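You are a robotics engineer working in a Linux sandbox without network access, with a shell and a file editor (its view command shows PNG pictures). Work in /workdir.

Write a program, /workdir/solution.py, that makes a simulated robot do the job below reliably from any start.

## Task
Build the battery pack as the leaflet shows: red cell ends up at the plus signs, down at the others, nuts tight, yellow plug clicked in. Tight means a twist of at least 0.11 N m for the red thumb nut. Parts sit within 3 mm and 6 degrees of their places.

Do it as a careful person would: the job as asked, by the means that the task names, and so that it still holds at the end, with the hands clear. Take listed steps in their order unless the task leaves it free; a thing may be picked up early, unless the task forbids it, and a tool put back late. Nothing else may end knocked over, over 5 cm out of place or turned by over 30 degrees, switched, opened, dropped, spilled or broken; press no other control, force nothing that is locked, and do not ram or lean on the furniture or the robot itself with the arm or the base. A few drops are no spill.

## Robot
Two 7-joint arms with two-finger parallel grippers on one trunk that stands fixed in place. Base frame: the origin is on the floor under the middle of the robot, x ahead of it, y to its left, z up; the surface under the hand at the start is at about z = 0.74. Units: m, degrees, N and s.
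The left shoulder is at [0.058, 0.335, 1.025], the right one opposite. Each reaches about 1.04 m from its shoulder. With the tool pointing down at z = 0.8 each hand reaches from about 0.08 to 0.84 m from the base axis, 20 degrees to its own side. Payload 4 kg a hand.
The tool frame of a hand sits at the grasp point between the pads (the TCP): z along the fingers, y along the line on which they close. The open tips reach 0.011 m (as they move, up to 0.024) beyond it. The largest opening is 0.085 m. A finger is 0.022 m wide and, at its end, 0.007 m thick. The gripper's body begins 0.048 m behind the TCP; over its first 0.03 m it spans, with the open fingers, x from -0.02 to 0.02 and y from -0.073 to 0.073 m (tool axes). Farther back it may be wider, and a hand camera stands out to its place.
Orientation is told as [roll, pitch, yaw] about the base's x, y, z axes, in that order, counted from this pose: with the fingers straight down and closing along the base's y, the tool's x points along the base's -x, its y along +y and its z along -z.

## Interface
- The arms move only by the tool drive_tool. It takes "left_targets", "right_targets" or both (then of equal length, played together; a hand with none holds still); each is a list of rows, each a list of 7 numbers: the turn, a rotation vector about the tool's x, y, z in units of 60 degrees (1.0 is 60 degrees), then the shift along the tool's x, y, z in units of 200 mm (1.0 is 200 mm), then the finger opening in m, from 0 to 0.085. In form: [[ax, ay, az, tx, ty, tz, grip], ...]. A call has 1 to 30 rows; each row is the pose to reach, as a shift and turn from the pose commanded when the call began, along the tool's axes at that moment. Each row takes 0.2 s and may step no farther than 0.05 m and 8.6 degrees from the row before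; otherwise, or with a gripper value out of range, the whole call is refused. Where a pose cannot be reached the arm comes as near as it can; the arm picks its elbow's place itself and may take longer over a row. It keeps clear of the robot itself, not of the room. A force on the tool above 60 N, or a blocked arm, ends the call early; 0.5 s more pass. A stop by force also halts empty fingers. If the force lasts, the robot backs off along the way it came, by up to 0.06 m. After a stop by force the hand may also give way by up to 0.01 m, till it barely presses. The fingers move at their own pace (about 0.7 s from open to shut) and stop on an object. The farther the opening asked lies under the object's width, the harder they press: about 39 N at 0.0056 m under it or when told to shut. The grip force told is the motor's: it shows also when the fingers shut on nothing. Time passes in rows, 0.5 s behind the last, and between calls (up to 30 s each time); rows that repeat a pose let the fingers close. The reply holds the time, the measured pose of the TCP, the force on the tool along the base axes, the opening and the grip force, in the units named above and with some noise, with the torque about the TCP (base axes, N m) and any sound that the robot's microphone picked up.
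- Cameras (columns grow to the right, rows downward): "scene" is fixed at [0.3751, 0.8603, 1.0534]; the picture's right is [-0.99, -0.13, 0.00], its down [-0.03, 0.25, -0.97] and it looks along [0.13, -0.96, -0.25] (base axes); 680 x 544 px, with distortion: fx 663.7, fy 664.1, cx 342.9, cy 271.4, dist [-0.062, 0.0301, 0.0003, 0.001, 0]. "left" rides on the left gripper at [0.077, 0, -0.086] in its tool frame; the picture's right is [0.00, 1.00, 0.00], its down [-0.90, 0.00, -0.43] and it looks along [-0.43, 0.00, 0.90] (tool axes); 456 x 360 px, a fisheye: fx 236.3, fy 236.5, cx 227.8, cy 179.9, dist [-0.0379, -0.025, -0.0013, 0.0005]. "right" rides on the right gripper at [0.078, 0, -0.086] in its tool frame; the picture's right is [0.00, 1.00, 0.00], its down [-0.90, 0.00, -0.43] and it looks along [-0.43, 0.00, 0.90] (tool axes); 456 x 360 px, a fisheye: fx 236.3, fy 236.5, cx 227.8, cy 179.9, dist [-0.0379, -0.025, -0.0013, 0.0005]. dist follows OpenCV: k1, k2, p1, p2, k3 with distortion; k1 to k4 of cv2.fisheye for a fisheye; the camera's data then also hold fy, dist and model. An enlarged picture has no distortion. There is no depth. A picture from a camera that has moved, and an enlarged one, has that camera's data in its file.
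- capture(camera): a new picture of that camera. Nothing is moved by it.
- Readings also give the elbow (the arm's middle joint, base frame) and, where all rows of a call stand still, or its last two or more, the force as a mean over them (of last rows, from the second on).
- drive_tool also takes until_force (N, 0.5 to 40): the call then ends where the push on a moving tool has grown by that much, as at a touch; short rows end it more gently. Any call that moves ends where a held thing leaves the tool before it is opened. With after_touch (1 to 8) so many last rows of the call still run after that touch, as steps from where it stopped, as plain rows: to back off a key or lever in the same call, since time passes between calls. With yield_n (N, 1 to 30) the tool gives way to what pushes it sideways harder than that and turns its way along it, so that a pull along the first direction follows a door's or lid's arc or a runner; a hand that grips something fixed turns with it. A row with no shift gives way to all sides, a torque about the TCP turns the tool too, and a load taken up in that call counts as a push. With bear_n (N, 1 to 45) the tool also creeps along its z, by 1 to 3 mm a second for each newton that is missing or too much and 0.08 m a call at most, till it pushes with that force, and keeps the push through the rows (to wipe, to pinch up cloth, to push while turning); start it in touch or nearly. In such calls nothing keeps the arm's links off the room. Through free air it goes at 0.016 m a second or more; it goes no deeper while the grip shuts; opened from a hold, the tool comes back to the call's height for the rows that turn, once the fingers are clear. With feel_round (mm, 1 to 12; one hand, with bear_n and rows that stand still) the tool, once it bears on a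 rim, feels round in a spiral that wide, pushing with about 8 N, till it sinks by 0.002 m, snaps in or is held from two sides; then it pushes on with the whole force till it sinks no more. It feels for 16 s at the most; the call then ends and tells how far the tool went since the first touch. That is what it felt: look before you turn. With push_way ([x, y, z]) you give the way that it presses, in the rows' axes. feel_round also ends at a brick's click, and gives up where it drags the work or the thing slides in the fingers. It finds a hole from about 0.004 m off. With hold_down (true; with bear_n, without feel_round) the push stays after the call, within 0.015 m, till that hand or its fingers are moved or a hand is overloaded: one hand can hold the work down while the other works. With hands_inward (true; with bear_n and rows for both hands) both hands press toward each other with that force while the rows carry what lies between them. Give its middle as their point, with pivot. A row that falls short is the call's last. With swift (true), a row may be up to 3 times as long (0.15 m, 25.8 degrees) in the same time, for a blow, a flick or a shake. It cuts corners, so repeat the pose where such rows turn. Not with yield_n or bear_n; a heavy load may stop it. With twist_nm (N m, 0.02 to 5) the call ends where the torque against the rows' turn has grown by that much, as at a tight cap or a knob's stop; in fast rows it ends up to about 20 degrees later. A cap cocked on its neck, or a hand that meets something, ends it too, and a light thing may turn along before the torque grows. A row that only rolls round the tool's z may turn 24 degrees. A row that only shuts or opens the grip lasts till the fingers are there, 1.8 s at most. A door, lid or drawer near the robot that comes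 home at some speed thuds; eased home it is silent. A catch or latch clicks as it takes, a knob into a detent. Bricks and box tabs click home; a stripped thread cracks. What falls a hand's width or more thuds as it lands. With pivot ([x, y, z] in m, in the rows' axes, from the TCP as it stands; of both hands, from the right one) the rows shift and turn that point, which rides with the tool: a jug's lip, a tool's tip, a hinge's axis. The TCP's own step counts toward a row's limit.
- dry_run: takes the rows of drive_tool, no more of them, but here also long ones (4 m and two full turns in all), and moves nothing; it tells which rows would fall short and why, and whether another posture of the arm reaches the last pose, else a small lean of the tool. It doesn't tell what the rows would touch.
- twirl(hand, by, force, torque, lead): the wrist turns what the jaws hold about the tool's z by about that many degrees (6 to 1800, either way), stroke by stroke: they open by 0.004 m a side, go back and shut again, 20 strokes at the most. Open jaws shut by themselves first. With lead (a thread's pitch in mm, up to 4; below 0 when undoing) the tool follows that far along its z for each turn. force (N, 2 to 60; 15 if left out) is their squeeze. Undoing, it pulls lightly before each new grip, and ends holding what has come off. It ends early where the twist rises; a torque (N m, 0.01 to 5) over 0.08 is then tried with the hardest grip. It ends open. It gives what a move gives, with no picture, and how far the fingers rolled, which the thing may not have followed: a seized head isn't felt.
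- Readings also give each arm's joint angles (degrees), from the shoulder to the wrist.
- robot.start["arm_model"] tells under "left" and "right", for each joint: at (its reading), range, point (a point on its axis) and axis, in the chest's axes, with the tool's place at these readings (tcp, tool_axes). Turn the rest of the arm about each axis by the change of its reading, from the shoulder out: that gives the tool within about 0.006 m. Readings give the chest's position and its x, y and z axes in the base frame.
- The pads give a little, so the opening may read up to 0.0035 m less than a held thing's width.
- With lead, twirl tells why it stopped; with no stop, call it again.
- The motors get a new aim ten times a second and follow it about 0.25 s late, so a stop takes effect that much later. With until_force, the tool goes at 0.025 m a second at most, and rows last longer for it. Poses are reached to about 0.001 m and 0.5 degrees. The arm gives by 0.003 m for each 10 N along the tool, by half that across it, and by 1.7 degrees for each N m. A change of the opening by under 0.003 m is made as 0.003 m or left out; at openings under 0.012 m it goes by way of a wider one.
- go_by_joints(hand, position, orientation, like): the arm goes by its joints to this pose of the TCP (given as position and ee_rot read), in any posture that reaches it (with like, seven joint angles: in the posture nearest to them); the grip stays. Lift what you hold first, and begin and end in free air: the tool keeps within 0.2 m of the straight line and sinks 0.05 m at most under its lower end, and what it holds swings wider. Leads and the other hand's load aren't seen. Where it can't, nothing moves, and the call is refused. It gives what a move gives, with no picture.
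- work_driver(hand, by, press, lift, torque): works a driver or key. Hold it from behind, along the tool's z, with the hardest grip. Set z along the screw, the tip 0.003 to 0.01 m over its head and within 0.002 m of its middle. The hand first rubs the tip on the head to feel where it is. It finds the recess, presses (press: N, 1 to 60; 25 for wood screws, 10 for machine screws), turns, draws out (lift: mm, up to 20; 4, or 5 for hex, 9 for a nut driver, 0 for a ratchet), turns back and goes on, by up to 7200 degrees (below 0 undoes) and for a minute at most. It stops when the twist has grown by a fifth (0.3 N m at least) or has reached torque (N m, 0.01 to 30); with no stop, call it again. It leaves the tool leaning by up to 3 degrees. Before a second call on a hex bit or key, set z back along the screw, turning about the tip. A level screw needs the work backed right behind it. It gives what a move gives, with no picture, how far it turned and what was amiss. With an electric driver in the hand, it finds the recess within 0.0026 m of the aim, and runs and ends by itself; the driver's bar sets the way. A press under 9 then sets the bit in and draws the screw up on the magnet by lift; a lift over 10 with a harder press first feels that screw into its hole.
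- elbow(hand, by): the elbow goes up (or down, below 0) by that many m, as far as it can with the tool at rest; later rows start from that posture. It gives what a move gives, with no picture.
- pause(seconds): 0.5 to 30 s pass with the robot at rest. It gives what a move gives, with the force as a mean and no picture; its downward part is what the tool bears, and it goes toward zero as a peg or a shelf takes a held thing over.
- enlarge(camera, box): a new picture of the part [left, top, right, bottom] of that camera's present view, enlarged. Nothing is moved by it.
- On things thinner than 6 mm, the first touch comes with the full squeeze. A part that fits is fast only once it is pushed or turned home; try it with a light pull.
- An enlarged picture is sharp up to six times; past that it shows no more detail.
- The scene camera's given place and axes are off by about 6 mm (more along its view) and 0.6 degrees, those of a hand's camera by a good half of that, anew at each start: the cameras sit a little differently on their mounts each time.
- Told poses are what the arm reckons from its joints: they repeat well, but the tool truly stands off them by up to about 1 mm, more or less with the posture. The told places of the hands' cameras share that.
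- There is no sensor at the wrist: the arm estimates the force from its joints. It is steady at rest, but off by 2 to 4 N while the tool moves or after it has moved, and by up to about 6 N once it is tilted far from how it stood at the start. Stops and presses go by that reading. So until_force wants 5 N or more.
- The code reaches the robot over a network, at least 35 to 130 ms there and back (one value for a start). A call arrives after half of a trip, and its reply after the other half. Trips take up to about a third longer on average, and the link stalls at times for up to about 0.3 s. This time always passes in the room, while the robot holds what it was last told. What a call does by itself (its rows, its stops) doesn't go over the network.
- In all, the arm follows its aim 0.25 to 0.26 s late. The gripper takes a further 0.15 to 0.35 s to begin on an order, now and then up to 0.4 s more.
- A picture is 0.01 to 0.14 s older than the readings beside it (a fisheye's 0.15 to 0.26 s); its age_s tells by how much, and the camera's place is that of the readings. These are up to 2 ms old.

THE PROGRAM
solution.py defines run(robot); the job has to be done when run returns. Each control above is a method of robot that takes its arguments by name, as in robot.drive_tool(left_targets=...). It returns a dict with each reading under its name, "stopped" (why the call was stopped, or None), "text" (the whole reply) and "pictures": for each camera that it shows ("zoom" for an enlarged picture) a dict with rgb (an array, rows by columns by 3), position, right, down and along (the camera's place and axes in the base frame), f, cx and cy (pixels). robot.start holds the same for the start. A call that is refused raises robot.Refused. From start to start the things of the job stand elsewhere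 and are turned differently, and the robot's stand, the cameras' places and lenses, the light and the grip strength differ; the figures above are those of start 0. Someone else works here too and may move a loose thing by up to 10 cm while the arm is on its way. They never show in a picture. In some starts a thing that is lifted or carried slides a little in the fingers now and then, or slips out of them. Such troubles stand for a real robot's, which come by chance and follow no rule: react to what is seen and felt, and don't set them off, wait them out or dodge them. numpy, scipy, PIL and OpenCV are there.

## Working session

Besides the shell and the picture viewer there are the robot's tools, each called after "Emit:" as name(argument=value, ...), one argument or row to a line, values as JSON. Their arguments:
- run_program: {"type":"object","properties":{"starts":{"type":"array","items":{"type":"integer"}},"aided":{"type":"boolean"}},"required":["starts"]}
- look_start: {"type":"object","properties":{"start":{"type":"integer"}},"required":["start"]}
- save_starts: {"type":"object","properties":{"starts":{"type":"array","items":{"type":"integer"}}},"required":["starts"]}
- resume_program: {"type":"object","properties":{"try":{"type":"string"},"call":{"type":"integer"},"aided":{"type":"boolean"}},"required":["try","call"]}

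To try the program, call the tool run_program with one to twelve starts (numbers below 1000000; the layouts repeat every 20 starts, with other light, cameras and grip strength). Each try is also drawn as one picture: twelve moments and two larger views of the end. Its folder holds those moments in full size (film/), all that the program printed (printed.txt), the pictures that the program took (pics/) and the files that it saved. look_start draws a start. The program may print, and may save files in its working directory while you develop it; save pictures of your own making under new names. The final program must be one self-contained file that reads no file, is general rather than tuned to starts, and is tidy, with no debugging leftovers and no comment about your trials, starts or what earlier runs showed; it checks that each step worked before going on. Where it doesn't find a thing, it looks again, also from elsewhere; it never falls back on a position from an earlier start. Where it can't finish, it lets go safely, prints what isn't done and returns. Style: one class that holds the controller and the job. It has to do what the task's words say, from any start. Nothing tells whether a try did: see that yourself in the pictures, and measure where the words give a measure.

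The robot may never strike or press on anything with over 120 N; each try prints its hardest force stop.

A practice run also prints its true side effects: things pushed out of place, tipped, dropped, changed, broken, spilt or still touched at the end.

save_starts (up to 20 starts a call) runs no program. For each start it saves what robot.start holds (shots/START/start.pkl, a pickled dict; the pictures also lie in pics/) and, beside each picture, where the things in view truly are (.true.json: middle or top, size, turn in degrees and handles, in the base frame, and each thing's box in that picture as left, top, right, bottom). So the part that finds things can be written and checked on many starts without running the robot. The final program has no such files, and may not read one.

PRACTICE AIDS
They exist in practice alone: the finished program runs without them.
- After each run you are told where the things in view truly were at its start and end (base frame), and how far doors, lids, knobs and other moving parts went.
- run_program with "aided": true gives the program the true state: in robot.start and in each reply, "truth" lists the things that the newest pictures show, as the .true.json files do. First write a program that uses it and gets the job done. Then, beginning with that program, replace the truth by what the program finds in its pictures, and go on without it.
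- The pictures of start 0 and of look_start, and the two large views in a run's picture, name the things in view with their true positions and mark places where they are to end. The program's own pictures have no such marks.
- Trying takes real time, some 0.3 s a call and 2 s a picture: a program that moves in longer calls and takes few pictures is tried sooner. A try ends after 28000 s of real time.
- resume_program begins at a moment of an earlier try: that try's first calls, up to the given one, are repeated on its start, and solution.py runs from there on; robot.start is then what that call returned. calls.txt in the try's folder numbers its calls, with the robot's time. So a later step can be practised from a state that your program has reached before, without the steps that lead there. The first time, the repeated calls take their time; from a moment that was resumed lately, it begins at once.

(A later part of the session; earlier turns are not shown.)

```bash
cd /workdir && ls && ls dev && wc dev/p1_geo.py dev/p2_job.py
```

```text
dev
dev_ctx2_backup
dev_ctx4_backup
pics
runs
shots
solution.py
start0
b_plug.py
b_rest.py
base.py
build.py
bundle.py
cal0.pkl
dv.py
ed.py
exp_drop.py
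exp_plug.py
fake.py
geo.py
geo2.py
m.png
m2.png
m3.png
m_cell.png
m_link.png
m_nut.png
mont.py
obs.pkl
p1_geo.py
p2_job.py
refit.py
t1.py
t2.py
t3.py
t4.py
t5.py
t6.py
t7.py
tail.py
truth.py
vis0.py
  540  3479 26056 dev/p1_geo.py
  774  4508 40912 dev/p2_job.py
 1314  7987 66968 total
```

```bash
cd /workdir && cat dev/p1_geo.py
```

```text
"""Builds the six-cell battery pack that the leaflet shows.

Both hand cameras are calibrated on the holder's contacts. Parts are found by colour in a plan
view of the bench, measured by fitting their outlines to enlarged pictures, and measured again in
the hand just before they are set. Cells and plug lie flat: the left hand picks them up and passes
them to the right hand, which takes them by the end that is to be on top.

Poses are 4 x 4 matrices in metres. Shapes are given in millimetres. A part's x runs along it, its
y is the way it is gripped and its z points up while it lies on the bench. The holder's x runs
towards the socket and its y towards the leaflet, with the origin on the bench under the middle of
the row of pockets.
"""
from itertools import product
from types import SimpleNamespace

import cv2
import numpy as np
from scipy.optimize import least_squares
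from scipy.spatial.transform import Rotation

MM = 0.001
X, Y, Z = np.eye(3)


def turn(degrees):
    return Rotation.from_rotvec(np.array(degrees, float), degrees=True).as_matrix()


def rotation_of(axes):
    return Rotation.from_matrix(axes).as_rotvec(degrees=True)


def pose(position=(0, 0, 0), axes=None):
    result = np.eye(4)
    result[:3, 3] = position
    if axes is not None:
        result[:3, :3] = axes
    return result


def placed(x=0, y=0, z=0, yaw=0):
    return pose(MM * np.array([x, y, z]), turn(yaw * Z))


def raised(frame, millimetres):
    return placed(z=millimetres) @ frame


def inverse(frame):
    return pose(-frame[:3, :3].T @ frame[:3, 3], frame[:3, :3].T)


def apply(frame, points):
    return np.asarray(points, float) @ frame[:3, :3].T + frame[:3, 3]


def heading(frame):
    return np.degrees(np.arctan2(frame[1, 0], frame[0, 0]))


def levelled(frame):
    return pose(frame[:3, 3], turn(heading(frame) * Z))


def gap(first, second):
    """Distance in millimetres and angle in degrees between two poses."""
    change = inverse(first) @ second
    return np.linalg.norm(change[:3, 3]) / MM, np.linalg.norm(rotation_of(change[:3, :3]))


def between(first, second, share):
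    change = inverse(first) @ second
    return first @ pose(share * change[:3, 3], turn(share * rotation_of(change[:3, :3])))


def ring(x, z, radius, count=72):
    angle = np.linspace(0, 2 * np.pi, count, endpoint=False)
    return MM * np.c_[x + radius * np.cos(angle), radius * np.sin(angle), np.full(count, z)]


def hoops(*sections):
    """Circles round the x axis, each given as (x, radius)."""
    return np.vstack([ring(0, x, radius)[:, ::-1] for x, radius in sections])


def slab(start, end, half_width, heights, corner):
    """Rectangles with rounded corners, one at each height."""
    centres = product((start + corner, end - corner), (corner - half_width, half_width - corner), heights)
    return np.vstack([ring(x, z, corner, 24) + y * MM * Y for x, y, z in centres])


def rounded(points, radius):
    """Small balls round the points."""
    directions = np.array([way for way in product((-2, -1, 0, 1, 2), repeat=3) if 2 in np.abs(way)])
    return (points[:, None] + radius * MM * directions / np.linalg.norm(directions, axis=1)[:, None]).reshape(-1, 3)


def block(xs, ys, zs, spacing=1000):
    """A grid of points that fills a box."""
    ticks = [np.linspace(a, b, 1 + int(np.ceil(abs(b - a) / spacing))) for a, b in (xs, ys, zs)]
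    return MM * np.array(list(product(*ticks)))


# The robot.
SIDES = {"left": 1, "right": -1}
DOWN = np.diag([-1.0, 1.0, -1.0])
SHOULDER = np.array([0.058, 0.335, 1.025])
WRIST = 0.309
EASY_REACH, FULL_REACH, LEAST_REACH = 0.705, 0.73, 0.27
WIDEST, PLAY = 85, 10
PARKING = np.array([0.38, 0.43, 1.0])
FINGER_ROW, IMAGE_RADIUS = 222, 212

# The holder and the leaflet.
BENCH_HEIGHT = 0.74
POCKETS = 26 * (np.arange(6) - 2.5)
CONTACT_HEIGHT, RIM_HEIGHT = 10, 22
STUDS, STUD_TOP, THREAD_PITCH = (-92, 92), 82.5, 0.8
FRAME_SEAT, LINK_SEAT, COVER_SEAT, THREAD_START, NUT_SEAT = 44, 53, 58, 76.8, 72
SOCKET, SOCKET_TOP = 116, 22
TRAVEL_HEIGHT, LANE = 150, -85
HOLDER_SCORE = 1.0
HOLDER_POINTS = np.vstack([block((-146, 162), (-38, 38), (6, 6), 5), block((-104, 128), (-21, 21), (12, 12), 5),
                           block((-80, 123), (-16, 16), (RIM_HEIGHT, RIM_HEIGHT), 5)]
                          + [block((x - 2.5, x + 2.5), (-2.5, 2.5), (20, STUD_TOP), 6) for x in STUDS])
# The leaflet's usual distance from the holder, the middles of its drawings, and the space to keep out of.
LEAFLET_DISTANCE = 135
LEAFLET_DRAWINGS = np.array([(-104, 31, 61), (95, 22, 44)])
LEAFLET_POINTS = np.vstack([block((-222, 222), (-12, -12), (0, 275), 12)]
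                           + [block((x, x), (0, 240), (0, 275), 14) for x in (-222, 222)])
LEAFLET_POINTS[:, 1] += 0.505 * LEAFLET_POINTS[:, 2]
TIGHTENING_TORQUE = 0.18
ATTEMPTS = 6

# Hue and its tolerance in degrees.
HUES = {"red": (2, 11), "orange": (20, 7), "copper": (24, 14), "wood": (31, 5), "yellow": (43, 7),
        "green": (125, 45), "blue": (222, 30)}
BENCH_BRIGHTNESS = 110
# The shares of an outline that have to fit, and that leave no doubt.
FAIR_FIT, SURE_FIT = 0.5, 0.8
# Shifts and turns from a guess at which a fit is begun.
NUDGES = ((0, 0, 0), (0, 0, 4), (0, 0, -4), (0, 4, 0), (0, -4, 0), (5, 0, 0), (-5, 0, 0))

# A shape is a list of convex pieces: (points, what its edge looks like, the way it faces if it is flat).
STUD_SHAPE = [(np.vstack([ring(x, 70.5, 2.5), ring(x, 81, 2.5), ring(x, STUD_TOP, 1.4)]), "bright", None)
              for x in STUDS]
SOCKET_SHAPE = [(slab(SOCKET - 6.85, SOCKET + 6.85, 10.85, (10, SOCKET_TOP), 0.1), "yellow", None)]


def part_kind(**facts):
    """What is known of a kind of part.

    side is the hand that looks for it first. colour, area (square mm), seen_at (height) and middle
    (along x) tell how it shows in a plan view, and doubts which turns that leaves open. lies_at is
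    the height of its origin, give or take rise. stroke is how far it is lowered after it first
    meets the pack, pushes the forces tried where it sticks, and thread how far it is then screwed
    down. shows are the pieces of its shape that can still be seen once it is in its seat.
    """
    return SimpleNamespace(**{"middle": 0, "doubts": (0,), "lies_at": 0, "rise": 1, "pushes": (15, 22),
                              "lead_in": 3.5, "thread": 0, "shows": slice(None), **facts})


BAR = ((-101, 101), (-18, 18), (0, 14))
PARTS = {
    "cell": part_kind(
        side="left", colour="green", area=(330, 1400), seen_at=19, middle=-5, doubts=(0, 180), lies_at=17, rise=4,
        stroke=12, shows=slice(2, 4), extent=((-22, 22), (-11.5, 11.5), (-11.5, 11.5)),
        shape=[(hoops((-21, 10.55), (-20.35, 11.2), (11, 11.2)), "green", None),
               (hoops((11, 11.2), (20.35, 11.2), (21, 10.55)), "red", None),
               (hoops((21.7, 4.95)), "bare", X), (hoops((-21.1, 9.45)), "bare", -X)]),
    "frame": part_kind(
        side="right", seen_at=12, stroke=STUD_TOP - FRAME_SEAT, lead_in=16, extent=BAR,
        shape=[(ring(x, 14, 2.9), "any", Z) for x in STUDS] + [(ring(x, 14, 12), "any", Z) for x in POCKETS]
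        + [(slab(-101, 101, 18, [14], 4), "any", Z)]),
    "link": part_kind(
        side="right", colour="orange", area=(400, 1600), seen_at=8, stroke=6, shows=slice(2),
        extent=((-23.5, 23.5), (-10.5, 10.5), (0, 15)),
        shape=[(slab(-23.55, 23.55, 10.55, (6, 7), 10.5), "copper", None),
               (slab(-14, 14, 5.7, (7, 14.9), 0.8), "copper", None)]
        + [(np.vstack([ring(x, 0, 8.5), ring(x, 1.7, 10.5), ring(x, 7, 10.5)]), "copper", None) for x in (-13, 13)]),
    "cover": part_kind(
        side="right", colour="blue", area=(3500, 13000), seen_at=12, stroke=STUD_TOP - COVER_SEAT, lead_in=16,
        extent=BAR,
        shape=[(slab(-101, 101, 18, (11, 14), 4), "blue", None), (slab(-55, 55, 10, [14], 0.1), "bare", Z)]
        + [(ring(x, 14, 2.9), "any", Z) for x in STUDS]),
    "nut": part_kind(
        side="left", colour="red", area=(100, 520), seen_at=8, stroke=STUD_TOP - THREAD_START, pushes=(10, 12),
        thread=THREAD_START - NUT_SEAT, shows=slice(1), extent=((-8, 8), (-8, 8), (0, 13)),
        shape=[(np.vstack([ring(0, 3, 8), ring(0, 13, 8)]), "red", None), (ring(0, 13, 2.7), "dark", Z)]),
    "plug": part_kind(
        side="left", colour="yellow", area=(280, 1200), seen_at=6, middle=5, doubts=range(0, 360, 45), lies_at=6,
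        rise=2, stroke=12, pushes=(25, 35, 45, 45), shows=slice(1, 3), extent=((-12, 27), (-10, 10), (-6, 6)),
        shape=[(np.vstack([block((-11.2, 0), (-8, 8), (-4, 4)), block((-12, -12), (-7.2, 7.2), (-3.2, 3.2))]),
                "yellow", None),
               (rounded(block((1.6, 18.4), (-8.4, 8.4), (-4.4, 4.4)), 1.6), "yellow", None),
               (rounded(ring(20.65, 0, 4.85, 24), 1.55), "red", None)]),
}
CLUTTER_HEIGHTS = {"green": 24, "red": 13, "orange": 14, "blue": 14, "yellow": 12, "wood": 10}


def grip_from_above(width, height, floor, slides=(0,), yaws=(0, 180), leans=(0, 8, 16, 24, 32)):
    """The part's width, the heights of the pads' middle and of the lowest fingertip, and the choice
    of places along the part, of turns about the upright and of leans about the closing line."""
    return SimpleNamespace(width=width, height=height, floor=floor, slides=slides, yaws=yaws,
                           leans=sorted({side * lean for lean in leans for side in (-1, 1)}))


# The first grip of each part serves for assembly, the others only for moving it to a better spot.
BAR_GRIPS = [grip_from_above(36, 9, 4, (0, -25, 25)), grip_from_above(36, 11, 7, (0, -25, 25, -50, 50, -75, 75))]
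GRIPS = {
    "cell": [grip_from_above(22.8, 0, -5.5, (-14.5,), (0,), (0, 8, 16)), grip_from_above(22.8, 0, -4),
             grip_from_above(43, 0, -4, yaws=(90, 270))],
    "frame": BAR_GRIPS,
    "link": [grip_from_above(11.5, 11, 7.5, (0, -5, 5)), grip_from_above(28, 11, 7.5, yaws=(90, 270))],
    "cover": BAR_GRIPS,
    "nut": [grip_from_above(16, 8, 3.5, yaws=range(0, 360, 30), leans=(0,)),
            grip_from_above(16, 10, 7, yaws=range(0, 360, 30))],
    "plug": [grip_from_above(16, 0, -4, (-13,), (0,), (0, 8, 16)), grip_from_above(20, 3, 1, (10, 16, 22))],
}
# How the right hand takes the parts that the left hand passes to it, as if they stood upright.
UPRIGHT = pose(axes=turn(-90 * Y))
TAKING_GRIPS = {"cell": grip_from_above(22.8, 12, 3.5, yaws=(0,), leans=(0, 5, 10, 15, 20, 25)),
                "plug": grip_from_above(20, 13, 5, (0, -2), (0,), (0, 5, 10, 15))}
REVERSED = placed(yaw=180)

# Where each hand looks for loose parts, in the holder's frame.
SURVEY_SPOTS = {"left": ((-290, -30), (-60, -10), (-450, 40)), "right": ((270, 20), (40, -10), (430, 60))}
# Twist, place along and across the holder, camera height and lean of the views that calibrate a camera.
CALIBRATION_VIEWS = ((90, 0, 0, 300, 0), (90, -45, 0, 195, 0), (90, 45, 0, 195, 0), (90, 0, 0, 205, 20),
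                     (180, 40, 0, 205, 0), (180, -40, 0, 205, 0), (180, 0, 0, 205, 20),
                     (270, 0, -35, 205, 0), (270, 0, 35, 205, 0))

# The plan view of the bench: its millimetres per pixel and its points in the holder's frame.
PLAN_STEP = 1.5
PLAN = MM * np.stack(np.meshgrid(np.arange(-620, 620, PLAN_STEP), np.arange(-300, 360, PLAN_STEP), 0), -1)[:, :, 0]


def fingertip(opening):
    """How many millimetres the fingertips reach beyond the TCP."""
    return 24 - 13 * (max(opening - 15, 0) / 70) ** 2.1


def hand_boxes(opening):
    """Boxes in the tool's frame that hold the fingers, the gripper, the wrist and, last, the camera."""
    half, tip = opening / 2, fingertip(opening)
    sided = [(11, half, half + 8, tip - 13, tip), (12, half, half + 16, tip - 40, tip - 13),
             (20, 5, half + 33, -78, tip - 40)]
    boxes = [((-x, x), (side * a, side * b), (top, bottom)) for x, a, b, top, bottom in sided for side in (-1, 1)]
    return boxes + [((-20, 20), (-45, 45), (-78, -48)), ((-44, 44), (-44, 44), (-310, -78)),
                    ((55, 100), (-20, 20), (-110, -66))]


def distances(points, frame, extent):
    """Distances in millimetres from points to a box; negative inside it."""
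    low, high = np.array(extent).T
    local = apply(inverse(frame), points) / MM
    beyond = np.maximum(low - local, local - high)
    return np.linalg.norm(np.maximum(beyond, 0), axis=1) + np.minimum(beyond.max(1), 0)


def clearance(points, tool, opening):
    """Millimetres between the hand and the nearest of the points, as far as they are close."""
    near = points[distances(points, tool, ((-44, 100), (-90, 90), (-310, 24))) < 10]
    return min(distances(near, tool, box).min(initial=10) for box in hand_boxes(opening))


def grasps(grip):
    """The tool poses that a grip offers, in the part's frame."""
    for slide, yaw, lean in product(grip.slides, grip.yaws, grip.leans):
        axes = turn(yaw * Z) @ turn(lean * Y) @ DOWN
        cos, sin = np.cos(np.radians(lean)), abs(np.sin(np.radians(lean)))
        back = fingertip(grip.width) + (grip.floor - grip.height + 11 * sin) / cos
        yield pose(MM * (slide * X + grip.height * Z - back * axes[:, 2]), axes)


def tool_axes(twist, swing=(0, 0, 0)):
    """Tool axes from a lean, given as a level rotation vector, and then a turn about the upright."""
    return turn(twist * Z) @ turn(swing) @ DOWN


def twist_and_swing(tool, near):
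    """Undoes tool_axes, with the twist wound to within half a turn of near."""
    across = np.cross(-Z, tool[:3, 2])
    size = np.linalg.norm(across) + 1e-12
    swing = across / size * np.degrees(np.arctan2(size, -tool[2, 2]))
    twist = heading(turn(-swing) @ tool[:3, :3] @ DOWN)
    return near + (twist - near + 180) % 360 - 180, turn(-twist * Z) @ swing


def line(start, end, step, winding=0):
    """Tool poses from start to end, a row apart. The twist changes by as near to winding as it can."""
    twist, swing = twist_and_swing(start, 0)
    end_twist, end_swing = twist_and_swing(end, twist + winding)
    angle = abs(end_twist - twist) + np.linalg.norm(end_swing - swing)
    shares = np.linspace(0, 1, 1 + int(np.ceil(max(gap(start, end)[0] / step, angle / 8, 0.1))))[1:]
    return [pose(start[:3, 3] + share * (end - start)[:3, 3],
                 tool_axes(twist + share * (end_twist - twist), swing + share * (end_swing - swing)))
            for share in shares]


def turned_about(frame, point, degrees):
    axes = turn(degrees)
    return pose(point - axes @ point, axes) @ frame


def arm_vector(hand, tool):
    """From the shoulder to the wrist."""
    return tool[:3, 3] - WRIST * tool[:3, 2] - SHOULDER * [1, SIDES[hand], 1]


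def stretch(hand, tool):
    return np.linalg.norm(arm_vector(hand, tool))


def middle_twist(hand, tool):
    """The twist at which the last joint is in the middle of its range."""
    arm = arm_vector(hand, tool)
    return np.degrees(np.arctan2(arm[1], arm[0])) + 165 * SIDES[hand]


def within_reach(hand, tool, reach=EASY_REACH, about=None):
    """The tool pose, leaned outwards about a point as far as the arm needs to reach it."""
    about = tool[:3, 3] if about is None else about
    axis = np.cross(arm_vector(hand, tool), Z)
    for lean in np.arange(0, 50, 0.5):
        leaned = turned_about(tool, about, lean * axis / np.linalg.norm(axis))
        if stretch(hand, leaned) <= reach:
            break
    return leaned


def told_pose(picture):
    return pose(picture["position"], np.array([picture[axis] for axis in ("right", "down", "along")]).T)


def project(view, points):
    local = apply(inverse(view["pose"]), points)
    radius = np.hypot(local[..., 0], local[..., 1]) + 1e-12
    if view.get("model") == "fisheye":
        angle = np.minimum(np.arctan2(radius, local[..., 2]), 1.4)
        scale = angle * np.polyval([*view["dist"][::-1], 1], angle ** 2) / radius
    else:
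        scale = 1 / np.maximum(local[..., 2], 1e-3)
    return local[..., :2] * scale[..., None] * [view["f"], view.get("fy", view["f"])] + [view["cx"], view["cy"]]


def sample(image, pixels):
    pixels = pixels.astype(np.float32)
    return cv2.remap(image, pixels[..., 0], pixels[..., 1], cv2.INTER_LINEAR, borderMode=cv2.BORDER_REPLICATE)


def likeness(rgb, colour):
    """How much each pixel has the colour, from 0 to 1."""
    hsv = cv2.cvtColor(rgb.astype(np.float32), cv2.COLOR_RGB2HSV)
    hue, tolerance = HUES[colour]
    off = np.abs((hsv[..., 0] - hue + 180) % 360 - 180)
    saturation = hsv[..., 1] * hsv[..., 2] / (hsv[..., 2] + 10)
    return np.clip(2.5 - 2 * off / tolerance, 0, 1) * np.clip((saturation - 0.18) / 0.17, 0, 1)


def finger_mask(view, hands):
    """Where a picture shows fingers or the shade right beside them. hands lists tool poses and openings."""
    mask = np.zeros(view["rgb"].shape[:2], np.uint8)
    for tool, opening in hands:
        for box in hand_boxes(opening - 1)[:4]:
            corners = apply(tool, block(*box))
            if apply(inverse(view["pose"]), corners)[:, 2].min() > 30 * MM:
                cv2.fillConvexPoly(mask, cv2.convexHull(np.round(project(view, corners)).astype(np.int32)), 255)
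    return mask


def outline(view, shape, frame):
    """Points on the visible edges of a shape, with their outward directions in the picture, piece by piece."""
    eye = apply(inverse(frame), view["pose"][:3, 3])
    pieces = []
    for cloud, look, facing in shape:
        sight = eye - cloud.mean(0)
        if facing is None or facing @ sight > 0.25 * np.linalg.norm(sight):
            pixels = project(view, apply(frame, cloud)).astype(np.float32)
            order = cv2.convexHull(pixels, returnPoints=False)[:, 0]
            pieces.append(SimpleNamespace(corners=cloud[order], hull=pixels[order], look=look,
                                          solid=facing is None, distance=np.linalg.norm(sight),
                                          extent=np.c_[cloud.min(0), cloud.max(0)] / MM))
    for piece in pieces:
        steps = np.roll(piece.hull, -1, 0) - piece.hull
        lengths = np.linalg.norm(steps, axis=1) + 1e-9
        ends = np.cumsum(lengths)
        along = np.linspace(0, ends[-1], int(np.clip(ends[-1] / 4, 24, 300)), endpoint=False)
        side = np.searchsorted(ends, along, side="right")
        share = (1 - (ends[side] - along) / lengths[side])[:, None]
        points = piece.corners[side] + share * (np.roll(piece.corners, -1, 0) - piece.corners)[side]
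        spots = project(view, apply(frame, points))
        keep = np.all((spots > 4) & (spots < np.array(view["rgb"].shape[1::-1]) - 5), axis=1)
        keep &= sample(view["fingers"], spots[None])[0] == 0
        for other in pieces:
            if other is not piece and piece.solid and other.solid:
                keep &= distances(points, np.eye(4), other.extent) > -0.3
                if other.look == piece.look or other.distance < piece.distance:
                    keep &= [cv2.pointPolygonTest(other.hull, tuple(spot), True) < 1 for spot in spots.tolist()]
        if keep.any():
            yield points[keep], (steps[side, ::-1] * [1, -1] / lengths[side, None])[keep], piece.look


def find_edges(view, pixels, normals, look, reach):
    """The edge of the given look within reach of each pixel along its normal, and whether there is one."""
    offsets = np.arange(-reach - 4, reach + 5)
    lines = pixels[:, None] + offsets[None, :, None] * normals[:, None]
    sideways = normals[:, None, ::-1] * [1, -1]
    profile = np.mean([sample(view["smooth"], lines + k * sideways) for k in (-1.5, 0, 1.5)], axis=0)
    if look == "bright":
        profile = np.minimum(profile, BENCH_BRIGHTNESS)
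    slope = np.linalg.norm(np.gradient(profile, axis=1), axis=2)
    score = slope[:, 4:-4]
    score = np.sqrt(score) * (score >= slope[:, 3:-5]) * (score >= slope[:, 5:-3]) * (score > 1.2)
    if look in ("dark", "bright"):
        light = profile.sum(2)
        score *= (light[:, 2:-6] > light[:, 6:-2]) == (look == "bright")
    elif look != "any":
        if look == "bare":
            inside = 1 - sum(likeness(profile, colour) for colour in ("red", "green", "blue"))
        else:
            inside = likeness(profile, look)
        score *= np.clip(inside[:, 1:-7] - inside[:, 7:-1] - 0.3, 0, None)
    score *= np.exp(-0.5 * (offsets[4:-4] / reach) ** 2)
    rows, best = np.arange(len(pixels)), score.argmax(1) + 4
    before, peak, after = slope[rows, best - 1], slope[rows, best], slope[rows, best + 1]
    fraction = np.clip(0.5 * (before - after) / np.minimum(before - 2 * peak + after, -1e-6), -0.5, 0.5)
    return pixels + (offsets[best] + fraction)[:, None] * normals, score.max(1) > 0


def fit(views, shape, start, slack, axes=np.eye(3), reaches=(24, 16, 8, 4, 3)):
    """The pose near start at which a shape fits the pictures, and the share of its outline that fits.

    slack gives the likely shifts (mm) and turns (degrees) from start, along and about the axes.
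    """
    def moved(change):
        return pose(start[:3, 3] + axes @ change[:3] * MM, turn(axes @ change[3:]) @ start[:3, :3])

    def errors(change):
        frame = moved(change)
        return np.concatenate([np.zeros(0)] + [((project(view, apply(frame, points)) - edges) * normals).sum(1)
                                               for view, points, normals, edges in matches])

    change, stiffness = np.zeros(6), 1 / np.array(slack, float) ** 2
    for reach in reaches:
        matches, total, frame = [], 0, moved(change)
        for view in views:
            for points, normals, look in outline(view, shape, frame):
                edges, found = find_edges(view, project(view, apply(frame, points)), normals, look, reach)
                matches.append((view, points[found], normals[found], edges[found]))
                total += len(points)
        error = errors(change)
        if len(error) < 10:
            return start, 0.0
        slopes = np.array([errors(change + 0.01 * unit) - error for unit in np.eye(6)]).T / 0.01
        for _ in range(4):
            weights = 300 / max(len(error), 40) / (1 + (error / max(0.7, reach / 4)) ** 2)
            change = change - np.linalg.solve(slopes.T * weights @ slopes + np.diag(stiffness),
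                                              slopes.T * weights @ error + stiffness * change)
            error = errors(change)
    return moved(change), np.sum(np.abs(error) < 1.3) / total


def best_fit(views, shape, starts, slack, axes=np.eye(3), reaches=(24, 16, 8, 4, 3)):
    """The best of the fits from several starts. The search ends at one that leaves no doubt."""
    best = None, -1
    for start in starts:
        best = max(best, fit(views, shape, start, slack, axes, reaches), key=lambda result: result[1])
        if best[1] > SURE_FIT:
            break
    return best


def blobs(mask):
    """The patches of a plan-view mask, each as its points in millimetres and its own mask."""
    count, labels, stats, _ = cv2.connectedComponentsWithStats(mask.astype(np.uint8))
    for label in range(1, count):
        if stats[label, cv2.CC_STAT_AREA] * PLAN_STEP ** 2 > 60:
            own = labels == label
            yield PLAN[own][:, :2] / MM, own


def grown(mask, millimetres):
    size = 2 * round(millimetres / PLAN_STEP) + 1
    return cv2.dilate(mask.astype(np.uint8), cv2.getStructuringElement(cv2.MORPH_ELLIPSE, (size, size))) > 0


def long_way(points):
    """The direction in degrees in which points spread most."""
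    direction = np.linalg.eigh(np.cov(points.T))[1][:, 1]
    return np.degrees(np.arctan2(direction[1], direction[0]))


def best_match(layers, yaws, score):
    """Slides and turns a pattern over plan-view layers; gives its best place in the plan and its score.

    score(mean) rates the pattern, where mean(layer, points) is a layer's mean at the pattern's points.
    """
    def mean(name, points):
        kernel = np.zeros((101, 101), np.float32)
        cells = np.round(apply(placed(yaw=yaw), points)[:, :2] / (2 * PLAN_STEP * MM)).astype(int) + 50
        np.add.at(kernel, (cells[:, 1], cells[:, 0]), 1 / len(cells))
        return cv2.filter2D(small[name], -1, kernel)

    small = {name: cv2.GaussianBlur(layer.astype(np.float32), (0, 0), 0.8)[::2, ::2] for name, layer in layers.items()}
    best = (None, -np.inf)
    for yaw in yaws:
        scores = score(mean)
        row, column = np.unravel_index(scores.argmax(), scores.shape)
        if scores[row, column] > best[1]:
            best = pose(PLAN[2 * row, 2 * column], turn(yaw * Z)), scores[row, column]
    return best


def match_holder(rgb, seen):
    """The holder in a plan view: a dark bar on a bright plate, with the yellow socket at its end."""
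    def score(mean):
        contrast = mean("light", plate) - mean("light", bar)
        return (contrast + 2 * mean("yellow", socket) - 4 * mean("blue", bar)) * (mean("seen", bar) > 0.95)

    bar, socket = block((-100, 100), (-12, 12), (0, 0), 3), block((110, 126), (-10, 10), (0, 0), 3)
    plate = np.vstack([block((-135, 135), (25 * side, 31 * side), (0, 0), 3) for side in (-1, 1)]
                      + [block((-135, -113), (-22, 22), (0, 0), 3)])
    layers = {"light": np.log(rgb.mean(2) + 8), "seen": seen, "yellow": likeness(rgb, "yellow"),
              "blue": likeness(rgb, "blue")}
    return best_match(layers, range(-20, 21, 2), score)


def match_frame(rgb, seen):
    """The frame in a plan view: a colourless bar that is darker than the bench on all four sides."""
    def score(mean):
        sides = [mean("light", block((-95, 95), (y, 1.2 * y), (0, 0), 3)) for y in (-27, 27)]
        ends = [mean("light", block((x, 1.06 * x), (-15, 15), (0, 0), 3)) for x in (-109, 109)]
        around = (np.minimum(*sides) + np.minimum(*ends)) / 2
        return np.minimum(around, np.minimum(*sides)) - mean("light", bar) - mean("coloured", bar)

    bar = block((-99, 99), (-16, 16), (0, 0), 3)
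    coloured = np.max([likeness(rgb, colour) for colour in HUES], axis=0)
    light = np.log(np.clip(np.where(seen & (coloured < 0.5), rgb.mean(2), BENCH_BRIGHTNESS), 45, BENCH_BRIGHTNESS))
    return best_match({"light": light, "coloured": coloured}, range(0, 180, 4), score)
```

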